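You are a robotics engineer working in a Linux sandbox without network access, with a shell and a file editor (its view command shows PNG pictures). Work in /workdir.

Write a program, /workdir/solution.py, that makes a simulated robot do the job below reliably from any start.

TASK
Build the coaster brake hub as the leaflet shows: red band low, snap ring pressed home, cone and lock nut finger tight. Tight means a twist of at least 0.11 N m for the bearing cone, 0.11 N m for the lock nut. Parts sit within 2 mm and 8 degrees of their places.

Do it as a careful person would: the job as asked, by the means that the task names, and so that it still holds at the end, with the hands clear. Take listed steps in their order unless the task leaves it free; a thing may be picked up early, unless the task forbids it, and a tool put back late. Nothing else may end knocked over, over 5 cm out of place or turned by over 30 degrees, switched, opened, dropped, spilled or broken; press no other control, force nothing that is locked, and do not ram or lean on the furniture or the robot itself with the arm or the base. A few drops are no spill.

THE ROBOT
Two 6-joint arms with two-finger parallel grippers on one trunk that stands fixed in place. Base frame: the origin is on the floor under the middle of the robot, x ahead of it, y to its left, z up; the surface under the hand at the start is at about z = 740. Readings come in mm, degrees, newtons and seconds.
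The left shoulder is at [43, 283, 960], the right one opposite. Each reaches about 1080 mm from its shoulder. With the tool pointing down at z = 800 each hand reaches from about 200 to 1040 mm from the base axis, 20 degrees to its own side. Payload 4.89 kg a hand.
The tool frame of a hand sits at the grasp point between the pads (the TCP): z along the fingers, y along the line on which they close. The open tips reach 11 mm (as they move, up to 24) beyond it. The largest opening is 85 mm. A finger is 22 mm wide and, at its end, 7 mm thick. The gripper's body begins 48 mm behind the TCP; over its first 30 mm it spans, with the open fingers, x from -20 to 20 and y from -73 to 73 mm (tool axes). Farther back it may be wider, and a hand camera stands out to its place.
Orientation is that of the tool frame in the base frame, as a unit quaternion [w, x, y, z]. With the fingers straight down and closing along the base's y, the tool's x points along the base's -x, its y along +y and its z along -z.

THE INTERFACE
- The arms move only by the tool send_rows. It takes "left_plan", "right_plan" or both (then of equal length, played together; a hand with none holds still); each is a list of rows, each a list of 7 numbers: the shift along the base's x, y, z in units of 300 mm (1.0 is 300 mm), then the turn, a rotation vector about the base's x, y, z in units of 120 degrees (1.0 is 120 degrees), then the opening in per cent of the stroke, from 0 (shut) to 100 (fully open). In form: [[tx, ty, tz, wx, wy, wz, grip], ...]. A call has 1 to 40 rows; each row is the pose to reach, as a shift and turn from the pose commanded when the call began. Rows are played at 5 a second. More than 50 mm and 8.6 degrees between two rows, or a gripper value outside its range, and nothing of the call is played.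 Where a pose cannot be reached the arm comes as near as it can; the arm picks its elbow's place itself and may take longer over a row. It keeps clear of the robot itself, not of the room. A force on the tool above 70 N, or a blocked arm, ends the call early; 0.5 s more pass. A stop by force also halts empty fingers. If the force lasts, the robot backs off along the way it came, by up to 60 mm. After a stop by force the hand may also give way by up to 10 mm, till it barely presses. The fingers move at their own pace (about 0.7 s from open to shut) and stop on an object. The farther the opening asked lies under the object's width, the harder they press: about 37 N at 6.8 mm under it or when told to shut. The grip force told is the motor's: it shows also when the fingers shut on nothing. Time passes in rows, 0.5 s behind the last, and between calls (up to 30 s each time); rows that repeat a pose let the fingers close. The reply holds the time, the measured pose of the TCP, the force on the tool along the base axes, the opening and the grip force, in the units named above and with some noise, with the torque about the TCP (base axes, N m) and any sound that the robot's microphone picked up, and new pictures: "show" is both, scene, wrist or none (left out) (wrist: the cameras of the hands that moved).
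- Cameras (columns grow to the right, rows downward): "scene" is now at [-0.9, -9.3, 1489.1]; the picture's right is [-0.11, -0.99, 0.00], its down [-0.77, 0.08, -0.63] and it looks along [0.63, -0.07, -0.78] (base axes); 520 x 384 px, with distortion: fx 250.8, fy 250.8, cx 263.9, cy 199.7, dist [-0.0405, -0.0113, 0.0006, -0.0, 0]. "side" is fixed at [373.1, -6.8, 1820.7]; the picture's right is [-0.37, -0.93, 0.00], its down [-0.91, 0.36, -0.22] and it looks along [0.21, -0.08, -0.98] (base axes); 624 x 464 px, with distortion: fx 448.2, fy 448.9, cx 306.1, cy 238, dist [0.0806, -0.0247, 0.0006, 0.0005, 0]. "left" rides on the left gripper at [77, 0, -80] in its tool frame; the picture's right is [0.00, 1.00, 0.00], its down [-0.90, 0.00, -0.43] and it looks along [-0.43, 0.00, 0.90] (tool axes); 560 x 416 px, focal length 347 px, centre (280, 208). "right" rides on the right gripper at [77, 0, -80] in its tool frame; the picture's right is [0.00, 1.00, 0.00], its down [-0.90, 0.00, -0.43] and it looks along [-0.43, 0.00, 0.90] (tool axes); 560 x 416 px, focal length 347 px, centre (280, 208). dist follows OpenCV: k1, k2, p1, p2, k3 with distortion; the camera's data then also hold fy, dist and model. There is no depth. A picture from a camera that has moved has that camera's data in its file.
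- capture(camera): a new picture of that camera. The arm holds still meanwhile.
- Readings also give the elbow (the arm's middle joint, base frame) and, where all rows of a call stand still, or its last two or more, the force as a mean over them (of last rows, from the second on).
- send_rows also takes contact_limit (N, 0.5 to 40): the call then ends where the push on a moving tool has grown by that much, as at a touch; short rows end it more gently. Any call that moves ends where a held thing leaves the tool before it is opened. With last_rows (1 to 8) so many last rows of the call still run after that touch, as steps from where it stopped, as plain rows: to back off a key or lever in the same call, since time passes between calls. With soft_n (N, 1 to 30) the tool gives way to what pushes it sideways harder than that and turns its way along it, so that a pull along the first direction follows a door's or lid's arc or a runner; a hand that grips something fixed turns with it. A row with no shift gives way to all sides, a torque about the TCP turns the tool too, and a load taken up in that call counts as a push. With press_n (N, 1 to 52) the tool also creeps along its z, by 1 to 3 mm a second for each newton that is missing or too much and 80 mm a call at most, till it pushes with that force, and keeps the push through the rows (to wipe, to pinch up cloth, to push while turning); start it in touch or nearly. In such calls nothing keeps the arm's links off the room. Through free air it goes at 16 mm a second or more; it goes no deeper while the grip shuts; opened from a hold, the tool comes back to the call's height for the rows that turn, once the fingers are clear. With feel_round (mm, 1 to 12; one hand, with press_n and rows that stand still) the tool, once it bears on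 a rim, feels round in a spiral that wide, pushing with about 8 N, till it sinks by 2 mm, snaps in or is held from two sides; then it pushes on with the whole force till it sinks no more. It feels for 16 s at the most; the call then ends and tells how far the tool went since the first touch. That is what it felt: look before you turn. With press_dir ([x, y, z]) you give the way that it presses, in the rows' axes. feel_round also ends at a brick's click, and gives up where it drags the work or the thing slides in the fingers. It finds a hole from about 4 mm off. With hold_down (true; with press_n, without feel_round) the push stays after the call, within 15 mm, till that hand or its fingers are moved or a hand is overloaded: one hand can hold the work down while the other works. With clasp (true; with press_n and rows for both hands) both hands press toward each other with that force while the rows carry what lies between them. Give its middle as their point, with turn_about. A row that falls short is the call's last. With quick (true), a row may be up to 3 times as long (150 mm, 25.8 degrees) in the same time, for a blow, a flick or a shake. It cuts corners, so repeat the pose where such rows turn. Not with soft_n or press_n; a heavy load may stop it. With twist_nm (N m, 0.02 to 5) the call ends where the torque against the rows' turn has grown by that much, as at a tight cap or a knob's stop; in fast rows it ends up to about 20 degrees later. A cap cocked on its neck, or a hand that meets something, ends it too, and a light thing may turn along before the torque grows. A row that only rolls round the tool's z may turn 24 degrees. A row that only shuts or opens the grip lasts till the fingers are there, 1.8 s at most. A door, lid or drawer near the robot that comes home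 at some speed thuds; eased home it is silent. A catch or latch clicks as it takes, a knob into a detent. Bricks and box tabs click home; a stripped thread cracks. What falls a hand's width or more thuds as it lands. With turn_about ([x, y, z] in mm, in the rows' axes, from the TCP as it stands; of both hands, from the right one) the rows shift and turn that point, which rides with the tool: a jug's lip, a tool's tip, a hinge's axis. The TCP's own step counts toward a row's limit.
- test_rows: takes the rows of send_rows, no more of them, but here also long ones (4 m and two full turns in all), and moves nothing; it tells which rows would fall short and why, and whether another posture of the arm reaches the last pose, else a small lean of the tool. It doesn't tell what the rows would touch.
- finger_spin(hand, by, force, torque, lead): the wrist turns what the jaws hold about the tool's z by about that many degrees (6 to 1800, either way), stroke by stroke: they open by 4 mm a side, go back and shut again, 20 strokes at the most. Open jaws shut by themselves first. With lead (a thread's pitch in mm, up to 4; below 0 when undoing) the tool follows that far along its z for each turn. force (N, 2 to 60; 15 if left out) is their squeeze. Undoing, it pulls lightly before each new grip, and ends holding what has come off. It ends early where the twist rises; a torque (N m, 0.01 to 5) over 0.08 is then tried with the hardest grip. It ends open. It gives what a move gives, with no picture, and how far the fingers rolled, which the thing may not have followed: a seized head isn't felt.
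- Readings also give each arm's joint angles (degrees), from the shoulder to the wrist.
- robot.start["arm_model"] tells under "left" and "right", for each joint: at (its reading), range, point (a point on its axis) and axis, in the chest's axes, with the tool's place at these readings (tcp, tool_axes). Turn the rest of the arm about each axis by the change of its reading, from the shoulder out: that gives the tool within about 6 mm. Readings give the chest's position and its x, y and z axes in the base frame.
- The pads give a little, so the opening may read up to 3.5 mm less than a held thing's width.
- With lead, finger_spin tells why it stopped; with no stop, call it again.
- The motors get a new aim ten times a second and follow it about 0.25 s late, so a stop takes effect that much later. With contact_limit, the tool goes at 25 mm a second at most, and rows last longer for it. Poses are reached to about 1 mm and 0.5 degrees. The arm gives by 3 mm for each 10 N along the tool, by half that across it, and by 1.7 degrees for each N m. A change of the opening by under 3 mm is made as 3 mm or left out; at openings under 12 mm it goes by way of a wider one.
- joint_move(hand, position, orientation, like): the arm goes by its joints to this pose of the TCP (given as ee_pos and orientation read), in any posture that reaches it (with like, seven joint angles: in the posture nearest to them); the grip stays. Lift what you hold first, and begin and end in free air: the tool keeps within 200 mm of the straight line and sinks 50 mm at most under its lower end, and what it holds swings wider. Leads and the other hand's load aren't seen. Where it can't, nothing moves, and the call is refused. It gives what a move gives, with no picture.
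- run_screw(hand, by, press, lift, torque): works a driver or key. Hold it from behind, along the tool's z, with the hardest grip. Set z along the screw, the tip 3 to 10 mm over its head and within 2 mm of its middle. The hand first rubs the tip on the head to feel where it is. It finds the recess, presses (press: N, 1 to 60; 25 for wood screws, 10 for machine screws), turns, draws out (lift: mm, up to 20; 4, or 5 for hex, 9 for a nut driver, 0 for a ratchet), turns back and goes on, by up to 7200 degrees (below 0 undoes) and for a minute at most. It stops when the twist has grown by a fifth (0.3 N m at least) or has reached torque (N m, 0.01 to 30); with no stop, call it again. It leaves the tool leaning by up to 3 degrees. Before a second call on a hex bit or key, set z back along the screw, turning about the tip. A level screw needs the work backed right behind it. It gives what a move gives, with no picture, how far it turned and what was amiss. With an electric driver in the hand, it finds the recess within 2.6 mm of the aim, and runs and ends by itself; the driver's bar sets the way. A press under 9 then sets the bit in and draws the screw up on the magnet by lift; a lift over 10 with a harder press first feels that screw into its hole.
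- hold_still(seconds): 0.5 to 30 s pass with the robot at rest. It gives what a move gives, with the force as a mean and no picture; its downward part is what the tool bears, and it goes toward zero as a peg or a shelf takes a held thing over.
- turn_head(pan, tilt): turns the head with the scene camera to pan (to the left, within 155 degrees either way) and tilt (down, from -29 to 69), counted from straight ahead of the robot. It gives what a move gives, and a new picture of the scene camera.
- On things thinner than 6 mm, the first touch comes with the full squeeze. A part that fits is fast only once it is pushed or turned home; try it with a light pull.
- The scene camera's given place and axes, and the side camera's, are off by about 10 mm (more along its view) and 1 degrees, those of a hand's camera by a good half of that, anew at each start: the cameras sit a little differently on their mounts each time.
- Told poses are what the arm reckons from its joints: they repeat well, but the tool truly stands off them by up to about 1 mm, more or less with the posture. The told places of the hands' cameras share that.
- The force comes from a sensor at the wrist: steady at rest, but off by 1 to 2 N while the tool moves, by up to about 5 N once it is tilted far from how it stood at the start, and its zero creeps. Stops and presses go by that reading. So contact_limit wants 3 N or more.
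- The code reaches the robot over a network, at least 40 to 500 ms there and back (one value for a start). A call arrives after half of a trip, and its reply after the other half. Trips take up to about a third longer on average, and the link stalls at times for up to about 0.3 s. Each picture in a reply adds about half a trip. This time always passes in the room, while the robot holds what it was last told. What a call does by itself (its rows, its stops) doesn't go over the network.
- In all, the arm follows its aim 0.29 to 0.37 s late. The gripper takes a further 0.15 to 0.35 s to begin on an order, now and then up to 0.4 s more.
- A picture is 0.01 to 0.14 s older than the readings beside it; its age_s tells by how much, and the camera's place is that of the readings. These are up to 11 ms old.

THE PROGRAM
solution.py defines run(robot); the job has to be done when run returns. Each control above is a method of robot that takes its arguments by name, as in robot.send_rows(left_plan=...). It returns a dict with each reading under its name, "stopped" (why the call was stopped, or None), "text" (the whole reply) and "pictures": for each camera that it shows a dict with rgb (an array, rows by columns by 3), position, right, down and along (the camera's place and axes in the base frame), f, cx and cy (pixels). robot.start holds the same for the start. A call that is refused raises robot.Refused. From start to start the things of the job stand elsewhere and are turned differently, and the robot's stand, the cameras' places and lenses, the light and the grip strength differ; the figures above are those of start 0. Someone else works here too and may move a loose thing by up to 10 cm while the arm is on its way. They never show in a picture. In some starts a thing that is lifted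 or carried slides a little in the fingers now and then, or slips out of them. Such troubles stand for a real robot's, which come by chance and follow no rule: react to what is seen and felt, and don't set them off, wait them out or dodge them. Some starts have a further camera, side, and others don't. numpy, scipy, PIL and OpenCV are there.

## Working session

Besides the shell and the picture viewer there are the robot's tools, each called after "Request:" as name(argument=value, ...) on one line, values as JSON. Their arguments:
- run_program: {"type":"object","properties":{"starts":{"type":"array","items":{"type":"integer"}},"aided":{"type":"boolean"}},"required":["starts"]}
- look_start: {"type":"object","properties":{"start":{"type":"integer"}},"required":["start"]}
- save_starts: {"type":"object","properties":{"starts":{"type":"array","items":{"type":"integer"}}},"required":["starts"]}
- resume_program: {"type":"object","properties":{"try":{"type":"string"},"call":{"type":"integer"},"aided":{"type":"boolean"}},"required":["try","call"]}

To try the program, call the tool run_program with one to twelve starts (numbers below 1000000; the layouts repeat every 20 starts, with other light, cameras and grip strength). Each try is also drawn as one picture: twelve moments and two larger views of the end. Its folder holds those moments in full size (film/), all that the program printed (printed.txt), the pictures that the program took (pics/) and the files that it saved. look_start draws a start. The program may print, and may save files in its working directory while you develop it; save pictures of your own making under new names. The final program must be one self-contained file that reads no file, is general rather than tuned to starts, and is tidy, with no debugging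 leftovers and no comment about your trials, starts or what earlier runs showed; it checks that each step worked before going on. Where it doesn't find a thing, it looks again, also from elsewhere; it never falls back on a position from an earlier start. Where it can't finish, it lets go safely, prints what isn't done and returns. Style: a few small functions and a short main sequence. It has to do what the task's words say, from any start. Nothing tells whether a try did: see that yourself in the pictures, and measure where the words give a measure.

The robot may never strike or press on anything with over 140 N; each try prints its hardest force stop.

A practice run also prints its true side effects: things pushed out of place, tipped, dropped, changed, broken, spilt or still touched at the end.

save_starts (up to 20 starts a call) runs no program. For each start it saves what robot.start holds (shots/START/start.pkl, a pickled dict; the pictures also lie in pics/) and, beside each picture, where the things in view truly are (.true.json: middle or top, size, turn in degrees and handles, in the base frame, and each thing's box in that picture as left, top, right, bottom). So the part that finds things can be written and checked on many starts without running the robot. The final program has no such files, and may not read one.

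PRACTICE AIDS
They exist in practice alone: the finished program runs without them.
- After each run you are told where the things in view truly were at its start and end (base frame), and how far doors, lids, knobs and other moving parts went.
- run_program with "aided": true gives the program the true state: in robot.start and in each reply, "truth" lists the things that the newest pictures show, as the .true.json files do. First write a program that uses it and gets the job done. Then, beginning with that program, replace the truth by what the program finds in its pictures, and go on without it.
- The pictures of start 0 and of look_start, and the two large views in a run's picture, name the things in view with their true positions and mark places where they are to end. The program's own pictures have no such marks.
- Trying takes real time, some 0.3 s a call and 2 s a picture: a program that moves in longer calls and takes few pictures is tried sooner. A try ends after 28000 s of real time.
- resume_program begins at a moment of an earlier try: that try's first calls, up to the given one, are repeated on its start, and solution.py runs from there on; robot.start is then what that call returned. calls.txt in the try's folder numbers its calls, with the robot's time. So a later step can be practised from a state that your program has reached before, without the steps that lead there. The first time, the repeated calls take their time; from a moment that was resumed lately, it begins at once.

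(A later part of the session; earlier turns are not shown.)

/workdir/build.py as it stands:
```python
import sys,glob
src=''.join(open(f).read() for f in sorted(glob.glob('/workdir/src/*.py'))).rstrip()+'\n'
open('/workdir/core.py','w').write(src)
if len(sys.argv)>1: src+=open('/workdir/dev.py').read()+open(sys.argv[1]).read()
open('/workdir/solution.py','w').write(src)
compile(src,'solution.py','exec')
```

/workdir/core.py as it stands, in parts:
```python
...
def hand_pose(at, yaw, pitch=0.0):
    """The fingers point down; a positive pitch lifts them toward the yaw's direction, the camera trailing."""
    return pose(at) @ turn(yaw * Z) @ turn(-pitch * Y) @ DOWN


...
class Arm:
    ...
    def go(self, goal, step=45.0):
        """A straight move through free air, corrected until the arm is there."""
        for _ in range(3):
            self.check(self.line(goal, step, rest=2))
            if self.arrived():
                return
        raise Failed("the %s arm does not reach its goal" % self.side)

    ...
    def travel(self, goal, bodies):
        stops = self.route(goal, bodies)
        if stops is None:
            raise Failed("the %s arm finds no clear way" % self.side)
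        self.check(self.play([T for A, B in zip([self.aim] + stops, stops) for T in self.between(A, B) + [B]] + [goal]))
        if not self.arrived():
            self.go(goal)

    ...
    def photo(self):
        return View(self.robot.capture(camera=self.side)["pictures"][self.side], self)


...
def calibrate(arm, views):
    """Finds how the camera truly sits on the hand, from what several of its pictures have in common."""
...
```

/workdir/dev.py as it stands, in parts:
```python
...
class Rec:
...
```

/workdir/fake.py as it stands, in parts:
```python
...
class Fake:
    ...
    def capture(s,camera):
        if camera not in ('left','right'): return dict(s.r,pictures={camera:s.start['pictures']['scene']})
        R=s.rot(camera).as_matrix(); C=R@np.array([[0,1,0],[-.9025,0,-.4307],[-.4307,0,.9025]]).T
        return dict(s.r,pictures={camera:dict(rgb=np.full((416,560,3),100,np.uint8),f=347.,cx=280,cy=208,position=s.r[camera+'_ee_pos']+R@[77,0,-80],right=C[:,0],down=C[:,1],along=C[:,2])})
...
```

```bash
cd /workdir && cat > exp/survey.py <<'E'
SURVEY = [(440, 430, 0, -10), (420, 120, 0, -12), (590, 50, 20, -12), (600, 230, 85, -5), (560, 300, -30, 20), (600, 330, -90, 0), (640, 490, -15, -15), (800, 420, 10, -15), (790, 230, -50, -5), (740, 80, 15, -8)]
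def run(robot):
    robot = Rec(robot)
    arms = [Arm(robot, s) for s in ('left', 'right')]
    for arm in arms:
        arm.go(hand_pose((380, 560 * arm.sign, 1100), 0))
    for arm in arms:
        views = []
        for x, y, yaw, pitch in SURVEY:
            arm.travel(hand_pose((x, y * arm.sign, 1045), yaw * arm.sign, pitch), [])
            views.append(arm.photo())
        print(arm.side, calibrate(arm, views), arm.mount)
        arm.travel(hand_pose((380, 560 * arm.sign, 1100), 0), [])
    robot.capture(camera='scene')
E
python3 build.py exp/survey.py && python3 fake.py 2>&1 | tail -3
```

```text
  File "/workdir/solution.py", line 511, in calibrate
    raise Failed("the %s camera sees too little to be calibrated" % arm.side)
<run_path>.Failed: the left camera sees too little to be calibrated
```

Request:
run_program(starts=[20,21,22,23,24,25,26,27,28,29,30,31], aided=true)

```text
start 20: the program ran to its end; ended at 96 s after 45 calls; force stops 0; side effects: none; picture: runs/021_start20/film.png
truly, at the start (base frame, mm): large dust cover middle [503.0, 59.0, 764.0], turned -88.0 degrees; large ball ring middle [499.0, 149.0, 765.0], turned -88.0 degrees; clutch spring middle [462.0, -23.0, 747.0], turned 69.0 degrees; brake shoe middle [674.0, -195.0, 753.0], turned 10.0 degrees; brake shoe middle [780.0, -304.0, 753.0], turned 52.0 degrees; clutch cone middle [755.0, -73.0, 752.0], turned -117.0 degrees; hub shell middle [734.0, -491.0, 775.0], turned -154.0 degrees; large ball ring middle [669.0, 151.0, 765.0], turned -88.0 degrees; driver middle [596.0, -217.0, 760.0], turned -105.0 degrees; small dust cover middle [586.0, 238.0, 763.0], turned -88.0 degrees; hub sprocket middle [598.0, 63.0, 765.0], turned -88.0 degrees;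 small ball ring middle [589.0, 153.0, 764.0], turned -88.0 degrees; snap ring middle [496.0, 234.0, 764.0], turned -88.0 degrees; bearing cone middle [745.0, -370.0, 745.0], turned -168.0 degrees; lock nut middle [494.0, -512.0, 762.0], turned -83.0 degrees; hub parts board middle [573.0, -437.0, 754.0], turned -83.0 degrees
truly, at the end (base frame, mm): large dust cover middle [503.0, 59.0, 764.0], turned -88.0 degrees; large ball ring middle [499.0, 149.0, 765.0], turned -88.0 degrees; clutch spring middle [462.0, -23.0, 747.0], turned 69.0 degrees; brake shoe middle [674.0, -195.0, 753.0], turned 10.0 degrees; brake shoe middle [780.0, -304.0, 753.0], turned 52.0 degrees; clutch cone middle [755.0, -73.0, 752.0], turned -117.0 degrees; hub shell middle [734.0, -491.0, 775.0], turned -154.0 degrees; large ball ring middle [669.0, 151.0, 765.0], turned -88.0 degrees; driver middle [596.0, -217.0, 760.0], turned -105.0 degrees; small dust cover middle [586.0, 238.0, 763.0], turned -88.0 degrees; hub sprocket middle [598.0, 63.0, 765.0], turned -88.0 degrees; small ball ring middle [589.0, 153.0, 764.0], turned -88.0 degrees; snap ring middle [496.0, 234.0, 764.0], turned -88.0 degrees; bearing cone middle [745.0, -370.0, 745.0], turned -168.0 degrees; lock nut middle [494.0, -512.0, 762.0], turned -83.0 degrees; hub parts board middle [573.0, -437.0, 754.0], turned -83.0 degrees
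left 0.21128127210395795 [ 3.44  5.45 -3.47 -0.26  0.38 -0.15]
right 0.2832439987417114 [ 4.75 -3.51 -2.04  0.44  0.27 -0.18]

start 21: the program ran to its end; ended at 76 s after 45 calls; force stops 0; side effects: none; picture: runs/021_start21/film.png
truly, at the start (base frame, mm): large dust cover middle [546.0, 148.0, 764.0], turned -74.0 degrees; large ball ring middle [522.0, 234.0, 765.0], turned -74.0 degrees; clutch spring middle [744.0, -403.0, 747.0], turned -145.0 degrees; brake shoe middle [713.0, -446.0, 753.0], turned 63.0 degrees; brake shoe middle [876.0, -127.0, 753.0], turned 98.0 degrees; clutch cone middle [619.0, -103.0, 758.0], turned 143.0 degrees; hub shell middle [608.0, -404.0, 775.0], turned -106.0 degrees; large ball ring middle [686.0, 276.0, 765.0], turned -74.0 degrees; driver middle [684.0, 33.0, 756.0], turned 95.0 degrees; small dust cover middle [585.0, 341.0, 763.0], turned -74.0 degrees; hub sprocket middle [638.0, 174.0, 765.0], turned -74.0 degrees; small ball ring middle [608.0, 259.0, 764.0], turned -74.0 degrees; snap ring middle [498.0, 316.0, 764.0], turned -74.0 degrees; bearing cone middle [772.0, -58.0, 745.0], turned -69.0 degrees; lock nut middle [664.0, -328.0, 762.0], turned -88.0 degrees; ring board middle [602.0, 255.0, 753.0], turned -74.0 degrees
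truly, at the end (base frame, mm): large dust cover middle [546.0, 148.0, 764.0], turned -74.0 degrees; large ball ring middle [522.0, 234.0, 765.0], turned -74.0 degrees; clutch spring middle [744.0, -403.0, 747.0], turned -145.0 degrees; brake shoe middle [713.0, -446.0, 753.0], turned 63.0 degrees; brake shoe middle [876.0, -127.0, 753.0], turned 98.0 degrees; clutch cone middle [619.0, -103.0, 758.0], turned 143.0 degrees; hub shell middle [608.0, -404.0, 775.0], turned -106.0 degrees; large ball ring middle [686.0, 276.0, 765.0], turned -74.0 degrees; driver middle [684.0, 33.0, 756.0], turned 95.0 degrees; small dust cover middle [585.0, 341.0, 763.0], turned -74.0 degrees; hub sprocket middle [638.0, 174.0, 765.0], turned -74.0 degrees; small ball ring middle [608.0, 259.0, 764.0], turned -74.0 degrees; snap ring middle [498.0, 316.0, 764.0], turned -74.0 degrees; bearing cone middle [772.0, -58.0, 745.0], turned -69.0 degrees
left 0.3181026223045094 [-4.13  3.48  1.22 -0.11 -0.53 -0.03]
right 0.28395058923543104 [ 1.71 -1.67  0.47  0.04  0.25 -0.23]

start 22: the program ran to its end; ended at 81 s after 45 calls; force stops 0; side effects: none; picture: runs/021_start22/film.png
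truly, at the start (base frame, mm): large dust cover middle [641.0, 157.0, 764.0], turned -74.0 degrees; large ball ring middle [617.0, 244.0, 765.0], turned -74.0 degrees; clutch spring middle [853.0, -370.0, 748.0], turned 177.0 degrees; brake shoe middle [631.0, -355.0, 753.0], turned 34.0 degrees; brake shoe middle [665.0, -238.0, 753.0], turned -39.0 degrees; clutch cone middle [610.0, -12.0, 752.0], turned -93.0 degrees; hub shell middle [756.0, 21.0, 778.0], turned -125.0 degrees; large ball ring middle [782.0, 285.0, 765.0], turned -74.0 degrees; driver middle [847.0, 61.0, 760.0], turned -126.0 degrees; small dust cover middle [681.0, 350.0, 763.0], turned -74.0 degrees; hub sprocket middle [733.0, 183.0, 765.0], turned -74.0 degrees; small ball ring middle [704.0, 268.0, 764.0], turned -74.0 degrees; snap ring middle [594.0, 326.0, 764.0], turned -74.0 degrees; bearing cone middle [851.0, -239.0, 757.0], turned -146.0 degrees; lock nut middle [717.0, -314.0, 762.0], turned -91.0 degrees; ring board middle [697.0, 264.0, 753.0], turned -74.0 degrees
truly, at the end (base frame, mm): large dust cover middle [641.0, 157.0, 764.0], turned -74.0 degrees; large ball ring middle [617.0, 244.0, 765.0], turned -74.0 degrees; clutch spring middle [853.0, -370.0, 748.0], turned 177.0 degrees; brake shoe middle [631.0, -355.0, 753.0], turned 34.0 degrees; brake shoe middle [665.0, -238.0, 753.0], turned -39.0 degrees; clutch cone middle [610.0, -12.0, 752.0], turned -93.0 degrees; hub shell middle [756.0, 21.0, 778.0], turned -125.0 degrees; large ball ring middle [782.0, 285.0, 765.0], turned -74.0 degrees; driver middle [847.0, 61.0, 760.0], turned -126.0 degrees; small dust cover middle [681.0, 350.0, 763.0], turned -74.0 degrees; hub sprocket middle [733.0, 183.0,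 765.0], turned -74.0 degrees; small ball ring middle [704.0, 268.0, 764.0], turned -74.0 degrees; snap ring middle [594.0, 326.0, 764.0], turned -74.0 degrees; bearing cone middle [851.0, -239.0, 757.0], turned -146.0 degrees; lock nut middle [717.0, -314.0, 762.0], turned -91.0 degrees
left 0.23527011953566562 [-3.43  8.52  6.5   0.04  0.18 -0.25]
right 0.29226320130604255 [ 1.79  3.74  9.25  0.74 -0.05 -0.03]

start 23: the program ran to its end; ended at 75 s after 45 calls; force stops 0; side effects: none; picture: runs/021_start23/film.png
truly, at the start (base frame, mm): large dust cover middle [605.0, 62.0, 764.0], turned -60.0 degrees; large ball ring middle [561.0, 141.0, 765.0], turned -60.0 degrees; clutch spring middle [711.0, -42.0, 747.0], turned 33.0 degrees; brake shoe middle [678.0, -336.0, 765.0], turned 91.0 degrees; brake shoe middle [511.0, -462.0, 753.0], turned 164.0 degrees; clutch cone middle [453.0, -372.0, 752.0], turned 4.0 degrees; hub shell middle [646.0, -77.0, 775.0], turned -49.0 degrees; large ball ring middle [711.0, 220.0, 765.0], turned -60.0 degrees; driver middle [548.0, -214.0, 772.0], turned -28.0 degrees; small dust cover middle [597.0, 259.0, 763.0], turned -60.0 degrees; hub sprocket middle [688.0, 109.0, 765.0], turned -60.0 degrees; small ball ring middle [639.0, 185.0, 764.0], turned -60.0 degrees; snap ring middle [519.0, 214.0, 764.0], turned -60.0 degrees; bearing cone middle [452.0, -284.0, 745.0], turned -15.0 degrees; lock nut middle [563.0, -382.0, 762.0], turned -85.0 degrees; ring board middle [634.0, 179.0, 753.0], turned -60.0 degrees
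truly, at the end (base frame, mm): large dust cover middle [605.0, 62.0, 764.0], turned -60.0 degrees; large ball ring middle [561.0, 141.0, 765.0], turned -60.0 degrees; clutch spring middle [711.0, -42.0, 747.0], turned 33.0 degrees; brake shoe middle [678.0, -336.0, 765.0], turned 91.0 degrees; brake shoe middle [511.0, -462.0, 753.0], turned 164.0 degrees; clutch cone middle [453.0, -372.0, 752.0], turned 4.0 degrees; hub shell middle [646.0, -77.0, 775.0], turned -49.0 degrees; large ball ring middle [711.0, 220.0, 765.0], turned -60.0 degrees; driver middle [548.0, -214.0, 772.0], turned -28.0 degrees; small dust cover middle [597.0, 259.0, 763.0], turned -60.0 degrees; hub sprocket middle [688.0, 109.0, 765.0], turned -60.0 degrees; small ball ring middle [639.0, 185.0, 764.0], turned -60.0 degrees; snap ring middle [519.0, 214.0, 764.0], turned -60.0 degrees; bearing cone middle [452.0, -284.0, 745.0], turned -15.0 degrees; lock nut middle [563.0, -382.0, 762.0], turned -85.0 degrees
left 0.40632050362325883 [3.01 3.95 5.65 0.34 0.45 0.09]
right 0.2204839300520154 [-0.74  1.7   1.34 -0.11 -0.18 -0.28]

start 24: the program ran to its end; ended at 82 s after 45 calls; force stops 0; side effects: none; picture: runs/021_start24/film.png
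truly, at the start (base frame, mm): large dust cover middle [601.0, 174.0, 764.0], turned -64.0 degrees; large ball ring middle [562.0, 255.0, 765.0], turned -64.0 degrees; clutch spring middle [611.0, -343.0, 748.0], turned 0.0 degrees; brake shoe middle [441.0, -204.0, 753.0], turned -85.0 degrees; brake shoe middle [650.0, -166.0, 765.0], turned 69.0 degrees; clutch cone middle [610.0, -46.0, 755.0], turned -95.0 degrees; hub shell middle [738.0, -188.0, 776.0], turned -35.0 degrees; large ball ring middle [717.0, 325.0, 765.0], turned -64.0 degrees; driver middle [451.0, -85.0, 760.0], turned 74.0 degrees; small dust cover middle [605.0, 371.0, 763.0], turned -64.0 degrees; hub sprocket middle [687.0, 216.0, 765.0], turned -64.0 degrees; small ball ring middle [643.0, 294.0, 764.0], turned -64.0 degrees; snap ring middle [524.0, 331.0, 764.0], turned -64.0 degrees; bearing cone middle [580.0, -437.0, 745.0], turned 93.0 degrees; lock nut middle [504.0, -278.0, 762.0], turned -89.0 degrees; hub parts board middle [590.0, -212.0, 754.0], turned -89.0 degrees
truly, at the end (base frame, mm): large dust cover middle [601.0, 174.0, 764.0], turned -64.0 degrees; large ball ring middle [562.0, 255.0, 765.0], turned -64.0 degrees; clutch spring middle [611.0, -343.0, 748.0], turned 0.0 degrees; brake shoe middle [441.0, -204.0, 753.0], turned -85.0 degrees; brake shoe middle [650.0, -166.0, 765.0], turned 69.0 degrees; clutch cone middle [610.0, -46.0, 755.0], turned -95.0 degrees; hub shell middle [738.0, -188.0, 776.0], turned -35.0 degrees; large ball ring middle [717.0, 325.0, 765.0], turned -64.0 degrees; driver middle [451.0, -85.0, 760.0], turned 74.0 degrees; small dust cover middle [605.0, 371.0, 763.0], turned -64.0 degrees; hub sprocket middle [687.0, 216.0,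 765.0], turned -64.0 degrees; small ball ring middle [643.0, 294.0, 764.0], turned -64.0 degrees; snap ring middle [524.0, 331.0, 764.0], turned -64.0 degrees; bearing cone middle [580.0, -437.0, 745.0], turned 93.0 degrees; lock nut middle [504.0, -278.0, 762.0], turned -89.0 degrees
left 0.2674325773404871 [-2.63  0.54  1.85  0.21  0.41 -0.45]
right 0.39698639404925384 [-0.35  1.6   7.17  0.2   0.25  0.68]

start 25: the program ran to its end; ended at 93 s after 45 calls; force stops 0; side effects: none; picture: runs/021_start25/film.png
truly, at the start (base frame, mm): large dust cover middle [584.0, 175.0, 764.0], turned -73.0 degrees; large ball ring middle [558.0, 261.0, 765.0], turned -73.0 degrees; clutch spring middle [470.0, -129.0, 747.0], turned 146.0 degrees; brake shoe middle [579.0, -187.0, 765.0], turned 149.0 degrees; brake shoe middle [510.0, -225.0, 765.0], turned 111.0 degrees; clutch cone middle [778.0, -273.0, 752.0], turned 30.0 degrees; hub shell middle [625.0, -86.0, 775.0], turned -85.0 degrees; large ball ring middle [722.0, 306.0, 765.0], turned -73.0 degrees; driver middle [677.0, -375.0, 760.0], turned 143.0 degrees; small dust cover middle [619.0, 369.0, 763.0], turned -73.0 degrees; hub sprocket middle [675.0, 203.0, 765.0], turned -73.0 degrees; small ball ring middle [644.0, 287.0, 764.0], turned -73.0 degrees; snap ring middle [533.0, 342.0, 764.0], turned -73.0 degrees; bearing cone middle [331.0, -207.0, 745.0], turned 41.0 degrees; lock nut middle [525.0, -290.0, 762.0], turned -90.0 degrees; ring board middle [638.0, 283.0, 753.0], turned -73.0 degrees
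truly, at the end (base frame, mm): large dust cover middle [584.0, 175.0, 764.0], turned -73.0 degrees; large ball ring middle [558.0, 261.0, 765.0], turned -73.0 degrees; clutch spring middle [470.0, -129.0, 747.0], turned 146.0 degrees; brake shoe middle [579.0, -187.0, 765.0], turned 149.0 degrees; brake shoe middle [510.0, -225.0, 765.0], turned 111.0 degrees; clutch cone middle [778.0, -273.0, 752.0], turned 30.0 degrees; hub shell middle [625.0, -86.0, 775.0], turned -85.0 degrees; large ball ring middle [722.0, 306.0, 765.0], turned -73.0 degrees; driver middle [677.0, -375.0, 760.0], turned 143.0 degrees; small dust cover middle [619.0, 369.0, 763.0], turned -73.0 degrees; hub sprocket middle [675.0, 203.0, 765.0], turned -73.0 degrees; small ball ring middle [644.0, 287.0, 764.0], turned -73.0 degrees; snap ring middle [533.0, 342.0, 764.0], turned -73.0 degrees; bearing cone middle [331.0, -207.0, 745.0], turned 41.0 degrees; lock nut middle [525.0, -290.0, 762.0], turned -90.0 degrees
left 0.28495052358918266 [ 3.39  4.08  1.43 -0.08  0.25  0.06]
right 0.3172595602903858 [-1.35 -0.89  3.16  0.53 -0.81  0.08]

start 26: the program ran to its end; ended at 87 s after 45 calls; force stops 0; side effects: none; picture: runs/021_start26/film.png
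truly, at the start (base frame, mm): large dust cover middle [506.0, 296.0, 764.0], turned -119.0 degrees; large ball ring middle [550.0, 374.0, 765.0], turned -119.0 degrees; clutch spring middle [852.0, -305.0, 747.0], turned -75.0 degrees; brake shoe middle [699.0, 52.0, 747.0], turned -95.0 degrees; brake shoe middle [727.0, -343.0, 747.0], turned -6.0 degrees; clutch cone middle [809.0, -91.0, 755.0], turned -147.0 degrees; hub shell middle [830.0, -239.0, 780.0], turned 33.0 degrees; large ball ring middle [696.0, 287.0, 765.0], turned -119.0 degrees; driver middle [780.0, 78.0, 760.0], turned -176.0 degrees; small dust cover middle [670.0, 405.0, 763.0], turned -119.0 degrees; hub sprocket middle [589.0, 250.0, 765.0], turned -119.0 degrees; small ball ring middle [629.0, 331.0, 764.0], turned -119.0 degrees; snap ring middle [592.0, 449.0, 764.0], turned -119.0 degrees; bearing cone middle [818.0, 24.0, 745.0], turned 7.0 degrees; lock nut middle [591.0, -278.0, 762.0], turned -90.0 degrees; ring board middle [621.0, 332.0, 753.0], turned -119.0 degrees
truly, at the end (base frame, mm): large dust cover middle [506.0, 296.0, 764.0], turned -119.0 degrees; large ball ring middle [550.0, 374.0, 765.0], turned -119.0 degrees; clutch spring middle [852.0, -305.0, 747.0], turned -75.0 degrees; brake shoe middle [699.0, 52.0, 747.0], turned -95.0 degrees; brake shoe middle [727.0, -343.0, 747.0], turned -6.0 degrees; clutch cone middle [809.0, -91.0, 755.0], turned -147.0 degrees; hub shell middle [830.0, -239.0, 780.0], turned 33.0 degrees; large ball ring middle [696.0, 287.0, 765.0], turned -119.0 degrees; driver middle [780.0, 78.0, 760.0], turned -176.0 degrees; small dust cover middle [670.0, 405.0, 763.0], turned -119.0 degrees; hub sprocket middle [589.0, 250.0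, 765.0], turned -119.0 degrees; small ball ring middle [629.0, 331.0, 764.0], turned -119.0 degrees; snap ring middle [592.0, 449.0, 764.0], turned -119.0 degrees; bearing cone middle [818.0, 24.0, 745.0], turned 7.0 degrees; lock nut middle [591.0, -278.0, 762.0], turned -90.0 degrees
left 0.3979620541445078 [ 1.56 -0.14  8.98  0.   -0.1   0.02]
right 0.5807777151291335 [ 3.99 -3.75  1.62  0.15  0.77  0.27]

start 27: the program ran to its end; ended at 81 s after 45 calls; force stops 0; side effects: none; picture: runs/021_start27/film.png
truly, at the start (base frame, mm): large dust cover middle [467.0, -37.0, 764.0], turned -82.0 degrees; large ball ring middle [455.0, 52.0, 765.0], turned -82.0 degrees; clutch spring middle [766.0, -259.0, 747.0], turned 23.0 degrees; brake shoe middle [644.0, -392.0, 765.0], turned -112.0 degrees; brake shoe middle [594.0, -438.0, 765.0], turned -73.0 degrees; clutch cone middle [763.0, -62.0, 752.0], turned 12.0 degrees; hub shell middle [438.0, -377.0, 775.0], turned 16.0 degrees; large ball ring middle [624.0, 70.0, 765.0], turned -82.0 degrees; driver middle [601.0, -517.0, 760.0], turned -98.0 degrees; small dust cover middle [533.0, 148.0, 763.0], turned -82.0 degrees; hub sprocket middle [561.0, -24.0, 765.0], turned -82.0 degrees; small ball ring middle [544.0, 64.0, 764.0], turned -82.0 degrees; snap ring middle [444.0, 137.0, 764.0], turned -82.0 degrees; bearing cone middle [584.0, -158.0, 751.0], turned 35.0 degrees; lock nut middle [555.0, -419.0, 762.0], turned -87.0 degrees; ring board middle [537.0, 61.0, 753.0], turned -82.0 degrees
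truly, at the end (base frame, mm): large dust cover middle [467.0, -37.0, 764.0], turned -82.0 degrees; large ball ring middle [455.0, 52.0, 765.0], turned -82.0 degrees; clutch spring middle [766.0, -259.0, 747.0], turned 23.0 degrees; brake shoe middle [644.0, -392.0, 765.0], turned -112.0 degrees; brake shoe middle [594.0, -438.0, 765.0], turned -73.0 degrees; clutch cone middle [763.0, -62.0, 752.0], turned 12.0 degrees; hub shell middle [438.0, -377.0, 775.0], turned 16.0 degrees; large ball ring middle [624.0, 70.0, 765.0], turned -82.0 degrees; driver middle [601.0, -517.0, 760.0], turned -98.0 degrees; small dust cover middle [533.0, 148.0, 763.0], turned -82.0 degrees; hub sprocket middle [561.0, -24.0, 765.0], turned -82.0 degrees; small ball ring middle [544.0, 64.0, 764.0], turned -82.0 degrees; snap ring middle [444.0, 137.0, 764.0], turned -82.0 degrees; bearing cone middle [584.0, -158.0, 751.0], turned 35.0 degrees; lock nut middle [555.0, -419.0, 762.0], turned -87.0 degrees
left 0.4388239523795141 [  6.14   9.64 -10.87  -0.23   0.1   -0.25]
right 0.22564697289413538 [ -4.11  -1.4  -11.41  -0.48   0.3   -0.4 ]

start 28: the program ran to its end; ended at 77 s after 45 calls; force stops 0; side effects: none; picture: runs/021_start28/film.png
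truly, at the start (base frame, mm): large dust cover middle [497.0, 81.0, 764.0], turned -73.0 degrees; large ball ring middle [472.0, 168.0, 765.0], turned -73.0 degrees; clutch spring middle [667.0, -224.0, 759.0], turned -168.0 degrees; brake shoe middle [713.0, -252.0, 747.0], turned -64.0 degrees; brake shoe middle [553.0, -311.0, 765.0], turned 58.0 degrees; clutch cone middle [778.0, -49.0, 752.0], turned 168.0 degrees; hub shell middle [691.0, -61.0, 775.0], turned -10.0 degrees; large ball ring middle [636.0, 212.0, 765.0], turned -73.0 degrees; driver middle [539.0, -33.0, 760.0], turned -36.0 degrees; small dust cover middle [534.0, 275.0, 763.0], turned -73.0 degrees; hub sprocket middle [588.0, 109.0, 765.0], turned -73.0 degrees; small ball ring middle [558.0, 193.0, 764.0], turned -73.0 degrees; snap ring middle [447.0, 249.0, 764.0], turned -73.0 degrees; bearing cone middle [810.0, -117.0, 745.0], turned 96.0 degrees; lock nut middle [551.0, -428.0, 762.0], turned -64.0 degrees; ring board middle [551.0, 189.0, 753.0], turned -73.0 degrees
truly, at the end (base frame, mm): large dust cover middle [497.0, 81.0, 764.0], turned -73.0 degrees; large ball ring middle [472.0, 168.0, 765.0], turned -73.0 degrees; clutch spring middle [667.0, -224.0, 759.0], turned -168.0 degrees; brake shoe middle [713.0, -252.0, 747.0], turned -64.0 degrees; brake shoe middle [553.0, -311.0, 765.0], turned 58.0 degrees; clutch cone middle [778.0, -49.0, 752.0], turned 168.0 degrees; hub shell middle [691.0, -61.0, 775.0], turned -10.0 degrees; large ball ring middle [636.0, 212.0, 765.0], turned -73.0 degrees; driver middle [539.0, -33.0, 760.0], turned -36.0 degrees; small dust cover middle [534.0, 275.0, 763.0], turned -73.0 degrees; hub sprocket middle [588.0, 109.0, 765.0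], turned -73.0 degrees; small ball ring middle [558.0, 193.0, 764.0], turned -73.0 degrees; snap ring middle [447.0, 249.0, 764.0], turned -73.0 degrees; bearing cone middle [810.0, -117.0, 745.0], turned 96.0 degrees; lock nut middle [551.0, -428.0, 762.0], turned -64.0 degrees
left 0.23931839725844808 [ -0.18   9.26 -10.19  -0.1    0.54   0.26]
right 0.31238309689669225 [ 5.03  0.25  3.17  0.19 -0.03 -0.43]

start 29: the program ran to its end; ended at 99 s after 45 calls; force stops 0; side effects: none; picture: runs/021_start29/film.png
truly, at the start (base frame, mm): large dust cover middle [630.0, 177.0, 764.0], turned -92.0 degrees; large ball ring middle [633.0, 267.0, 765.0], turned -92.0 degrees; clutch spring middle [582.0, 36.0, 747.0], turned -152.0 degrees; brake shoe middle [831.0, 89.0, 753.0], turned 161.0 degrees; brake shoe middle [566.0, -107.0, 753.0], turned -122.0 degrees; clutch cone middle [847.0, -20.0, 752.0], turned 2.0 degrees; hub shell middle [696.0, -376.0, 769.0], turned 178.0 degrees; large ball ring middle [803.0, 257.0, 765.0], turned -92.0 degrees; driver middle [887.0, -176.0, 772.0], turned 80.0 degrees; small dust cover middle [725.0, 349.0, 763.0], turned -92.0 degrees; hub sprocket middle [725.0, 174.0, 765.0], turned -92.0 degrees; small ball ring middle [723.0, 264.0, 764.0], turned -92.0 degrees; snap ring middle [635.0, 352.0, 764.0], turned -92.0 degrees; bearing cone middle [558.0, -198.0, 745.0], turned 55.0 degrees; lock nut middle [667.0, -235.0, 762.0], turned -99.0 degrees; hub parts board middle [764.0, -185.0, 754.0], turned -99.0 degrees
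truly, at the end (base frame, mm): large dust cover middle [630.0, 177.0, 764.0], turned -92.0 degrees; large ball ring middle [633.0, 267.0, 765.0], turned -92.0 degrees; clutch spring middle [582.0, 36.0, 747.0], turned -152.0 degrees; brake shoe middle [831.0, 89.0, 753.0], turned 161.0 degrees; brake shoe middle [566.0, -107.0, 753.0], turned -122.0 degrees; clutch cone middle [847.0, -20.0, 752.0], turned 2.0 degrees; hub shell middle [696.0, -376.0, 769.0], turned 178.0 degrees; large ball ring middle [803.0, 257.0, 765.0], turned -92.0 degrees; driver middle [887.0, -176.0, 772.0], turned 80.0 degrees; small dust cover middle [725.0, 349.0, 763.0], turned -92.0 degrees; hub sprocket middle [725.0, 174.0, 765.0], turned -92.0 degrees; small ball ring middle [723.0, 264.0, 764.0], turned -92.0 degrees; snap ring middle [635.0, 352.0, 764.0], turned -92.0 degrees; bearing cone middle [558.0, -198.0, 745.0], turned 55.0 degrees; lock nut middle [667.0, -235.0, 762.0], turned -99.0 degrees
left 0.28758937027624465 [-0.85  1.13 -5.41 -0.36  0.46 -0.  ]
right 0.5558793471504249 [-0.64 -0.06  3.73  0.3   0.15  0.04]

start 30: the program ran to its end; ended at 89 s after 45 calls; force stops 0; side effects: none; picture: runs/021_start30/film.png
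truly, at the start (base frame, mm): large dust cover middle [609.0, 228.0, 764.0], turned -66.0 degrees; large ball ring middle [572.0, 311.0, 765.0], turned -66.0 degrees; clutch spring middle [517.0, 53.0, 747.0], turned 31.0 degrees; brake shoe middle [549.0, -43.0, 753.0], turned 139.0 degrees; brake shoe middle [489.0, -102.0, 747.0], turned -7.0 degrees; clutch cone middle [749.0, 32.0, 752.0], turned 68.0 degrees; hub shell middle [656.0, 25.0, 778.0], turned 47.0 degrees; large ball ring middle [730.0, 375.0, 765.0], turned -66.0 degrees; driver middle [689.0, -306.0, 760.0], turned 110.0 degrees; small dust cover middle [620.0, 425.0, 763.0], turned -66.0 degrees; hub sprocket middle [696.0, 267.0, 765.0], turned -66.0 degrees; small ball ring middle [655.0, 347.0, 764.0], turned -66.0 degrees; snap ring middle [538.0, 389.0, 764.0], turned -66.0 degrees; bearing cone middle [550.0, -197.0, 757.0], turned -18.0 degrees; lock nut middle [496.0, -315.0, 762.0], turned -71.0 degrees; ring board middle [649.0, 342.0, 753.0], turned -66.0 degrees
truly, at the end (base frame, mm): large dust cover middle [609.0, 228.0, 764.0], turned -66.0 degrees; large ball ring middle [572.0, 311.0, 765.0], turned -66.0 degrees; clutch spring middle [517.0, 53.0, 747.0], turned 31.0 degrees; brake shoe middle [549.0, -43.0, 753.0], turned 139.0 degrees; brake shoe middle [489.0, -102.0, 747.0], turned -7.0 degrees; clutch cone middle [749.0, 32.0, 752.0], turned 68.0 degrees; hub shell middle [656.0, 25.0, 778.0], turned 47.0 degrees; large ball ring middle [730.0, 375.0, 765.0], turned -66.0 degrees; driver middle [689.0, -306.0, 760.0], turned 110.0 degrees; small dust cover middle [620.0, 425.0, 763.0], turned -66.0 degrees; hub sprocket middle [696.0, 267.0, 765.0], turned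 -66.0 degrees; small ball ring middle [655.0, 347.0, 764.0], turned -66.0 degrees; snap ring middle [538.0, 389.0, 764.0], turned -66.0 degrees; bearing cone middle [550.0, -197.0, 757.0], turned -18.0 degrees; lock nut middle [496.0, -315.0, 762.0], turned -71.0 degrees
left 0.2947648811208816 [ 2.46  3.99 -5.39  0.2   0.01 -0.12]
right 0.5795466752890941 [ 1.04 -2.4   3.99  0.17  0.3  -0.66]

start 31: the program ran to its end; ended at 85 s after 45 calls; force stops 0; side effects: none; picture: runs/021_start31/film.png
truly, at the start (base frame, mm): large dust cover middle [551.0, 10.0, 764.0], turned -63.0 degrees; large ball ring middle [510.0, 90.0, 765.0], turned -63.0 degrees; clutch spring middle [571.0, -486.0, 759.0], turned -80.0 degrees; brake shoe middle [485.0, -114.0, 753.0], turned 95.0 degrees; brake shoe middle [485.0, -441.0, 753.0], turned -3.0 degrees; clutch cone middle [537.0, -161.0, 752.0], turned -16.0 degrees; hub shell middle [784.0, -142.0, 775.0], turned 146.0 degrees; large ball ring middle [663.0, 163.0, 765.0], turned -63.0 degrees; driver middle [752.0, -219.0, 760.0], turned -171.0 degrees; small dust cover middle [551.0, 207.0, 763.0], turned -63.0 degrees; hub sprocket middle [635.0, 53.0, 765.0], turned -63.0 degrees; small ball ring middle [590.0, 131.0, 764.0], turned -63.0 degrees; snap ring middle [471.0, 166.0, 764.0], turned -63.0 degrees; bearing cone middle [571.0, -352.0, 757.0], turned 9.0 degrees; lock nut middle [535.0, -455.0, 762.0], turned -110.0 degrees; ring board middle [584.0, 125.0, 753.0], turned -63.0 degrees
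truly, at the end (base frame, mm): large dust cover middle [551.0, 10.0, 764.0], turned -63.0 degrees; large ball ring middle [510.0, 90.0, 765.0], turned -63.0 degrees; clutch spring middle [571.0, -486.0, 759.0], turned -80.0 degrees; brake shoe middle [485.0, -114.0, 753.0], turned 95.0 degrees; brake shoe middle [485.0, -441.0, 753.0], turned -3.0 degrees; clutch cone middle [537.0, -161.0, 752.0], turned -16.0 degrees; hub shell middle [784.0, -142.0, 775.0], turned 146.0 degrees; large ball ring middle [663.0, 163.0, 765.0], turned -63.0 degrees; driver middle [752.0, -219.0, 760.0], turned -171.0 degrees; small dust cover middle [551.0, 207.0, 763.0], turned -63.0 degrees; hub sprocket middle [635.0, 53.0, 765.0], turned -63.0 degrees; small ball ring middle [590.0, 131.0, 764.0], turned -63.0 degrees; snap ring middle [471.0, 166.0, 764.0], turned -63.0 degrees; bearing cone middle [571.0, -352.0, 757.0], turned 9.0 degrees; lock nut middle [535.0, -455.0, 762.0], turned -110.0 degrees
left 0.1928472693299895 [  5.13 -10.77   9.46  -0.47   0.05  -0.3 ]
right 0.2584370637729041 [10.48  7.72 -5.11  0.34  0.14  0.13]
```

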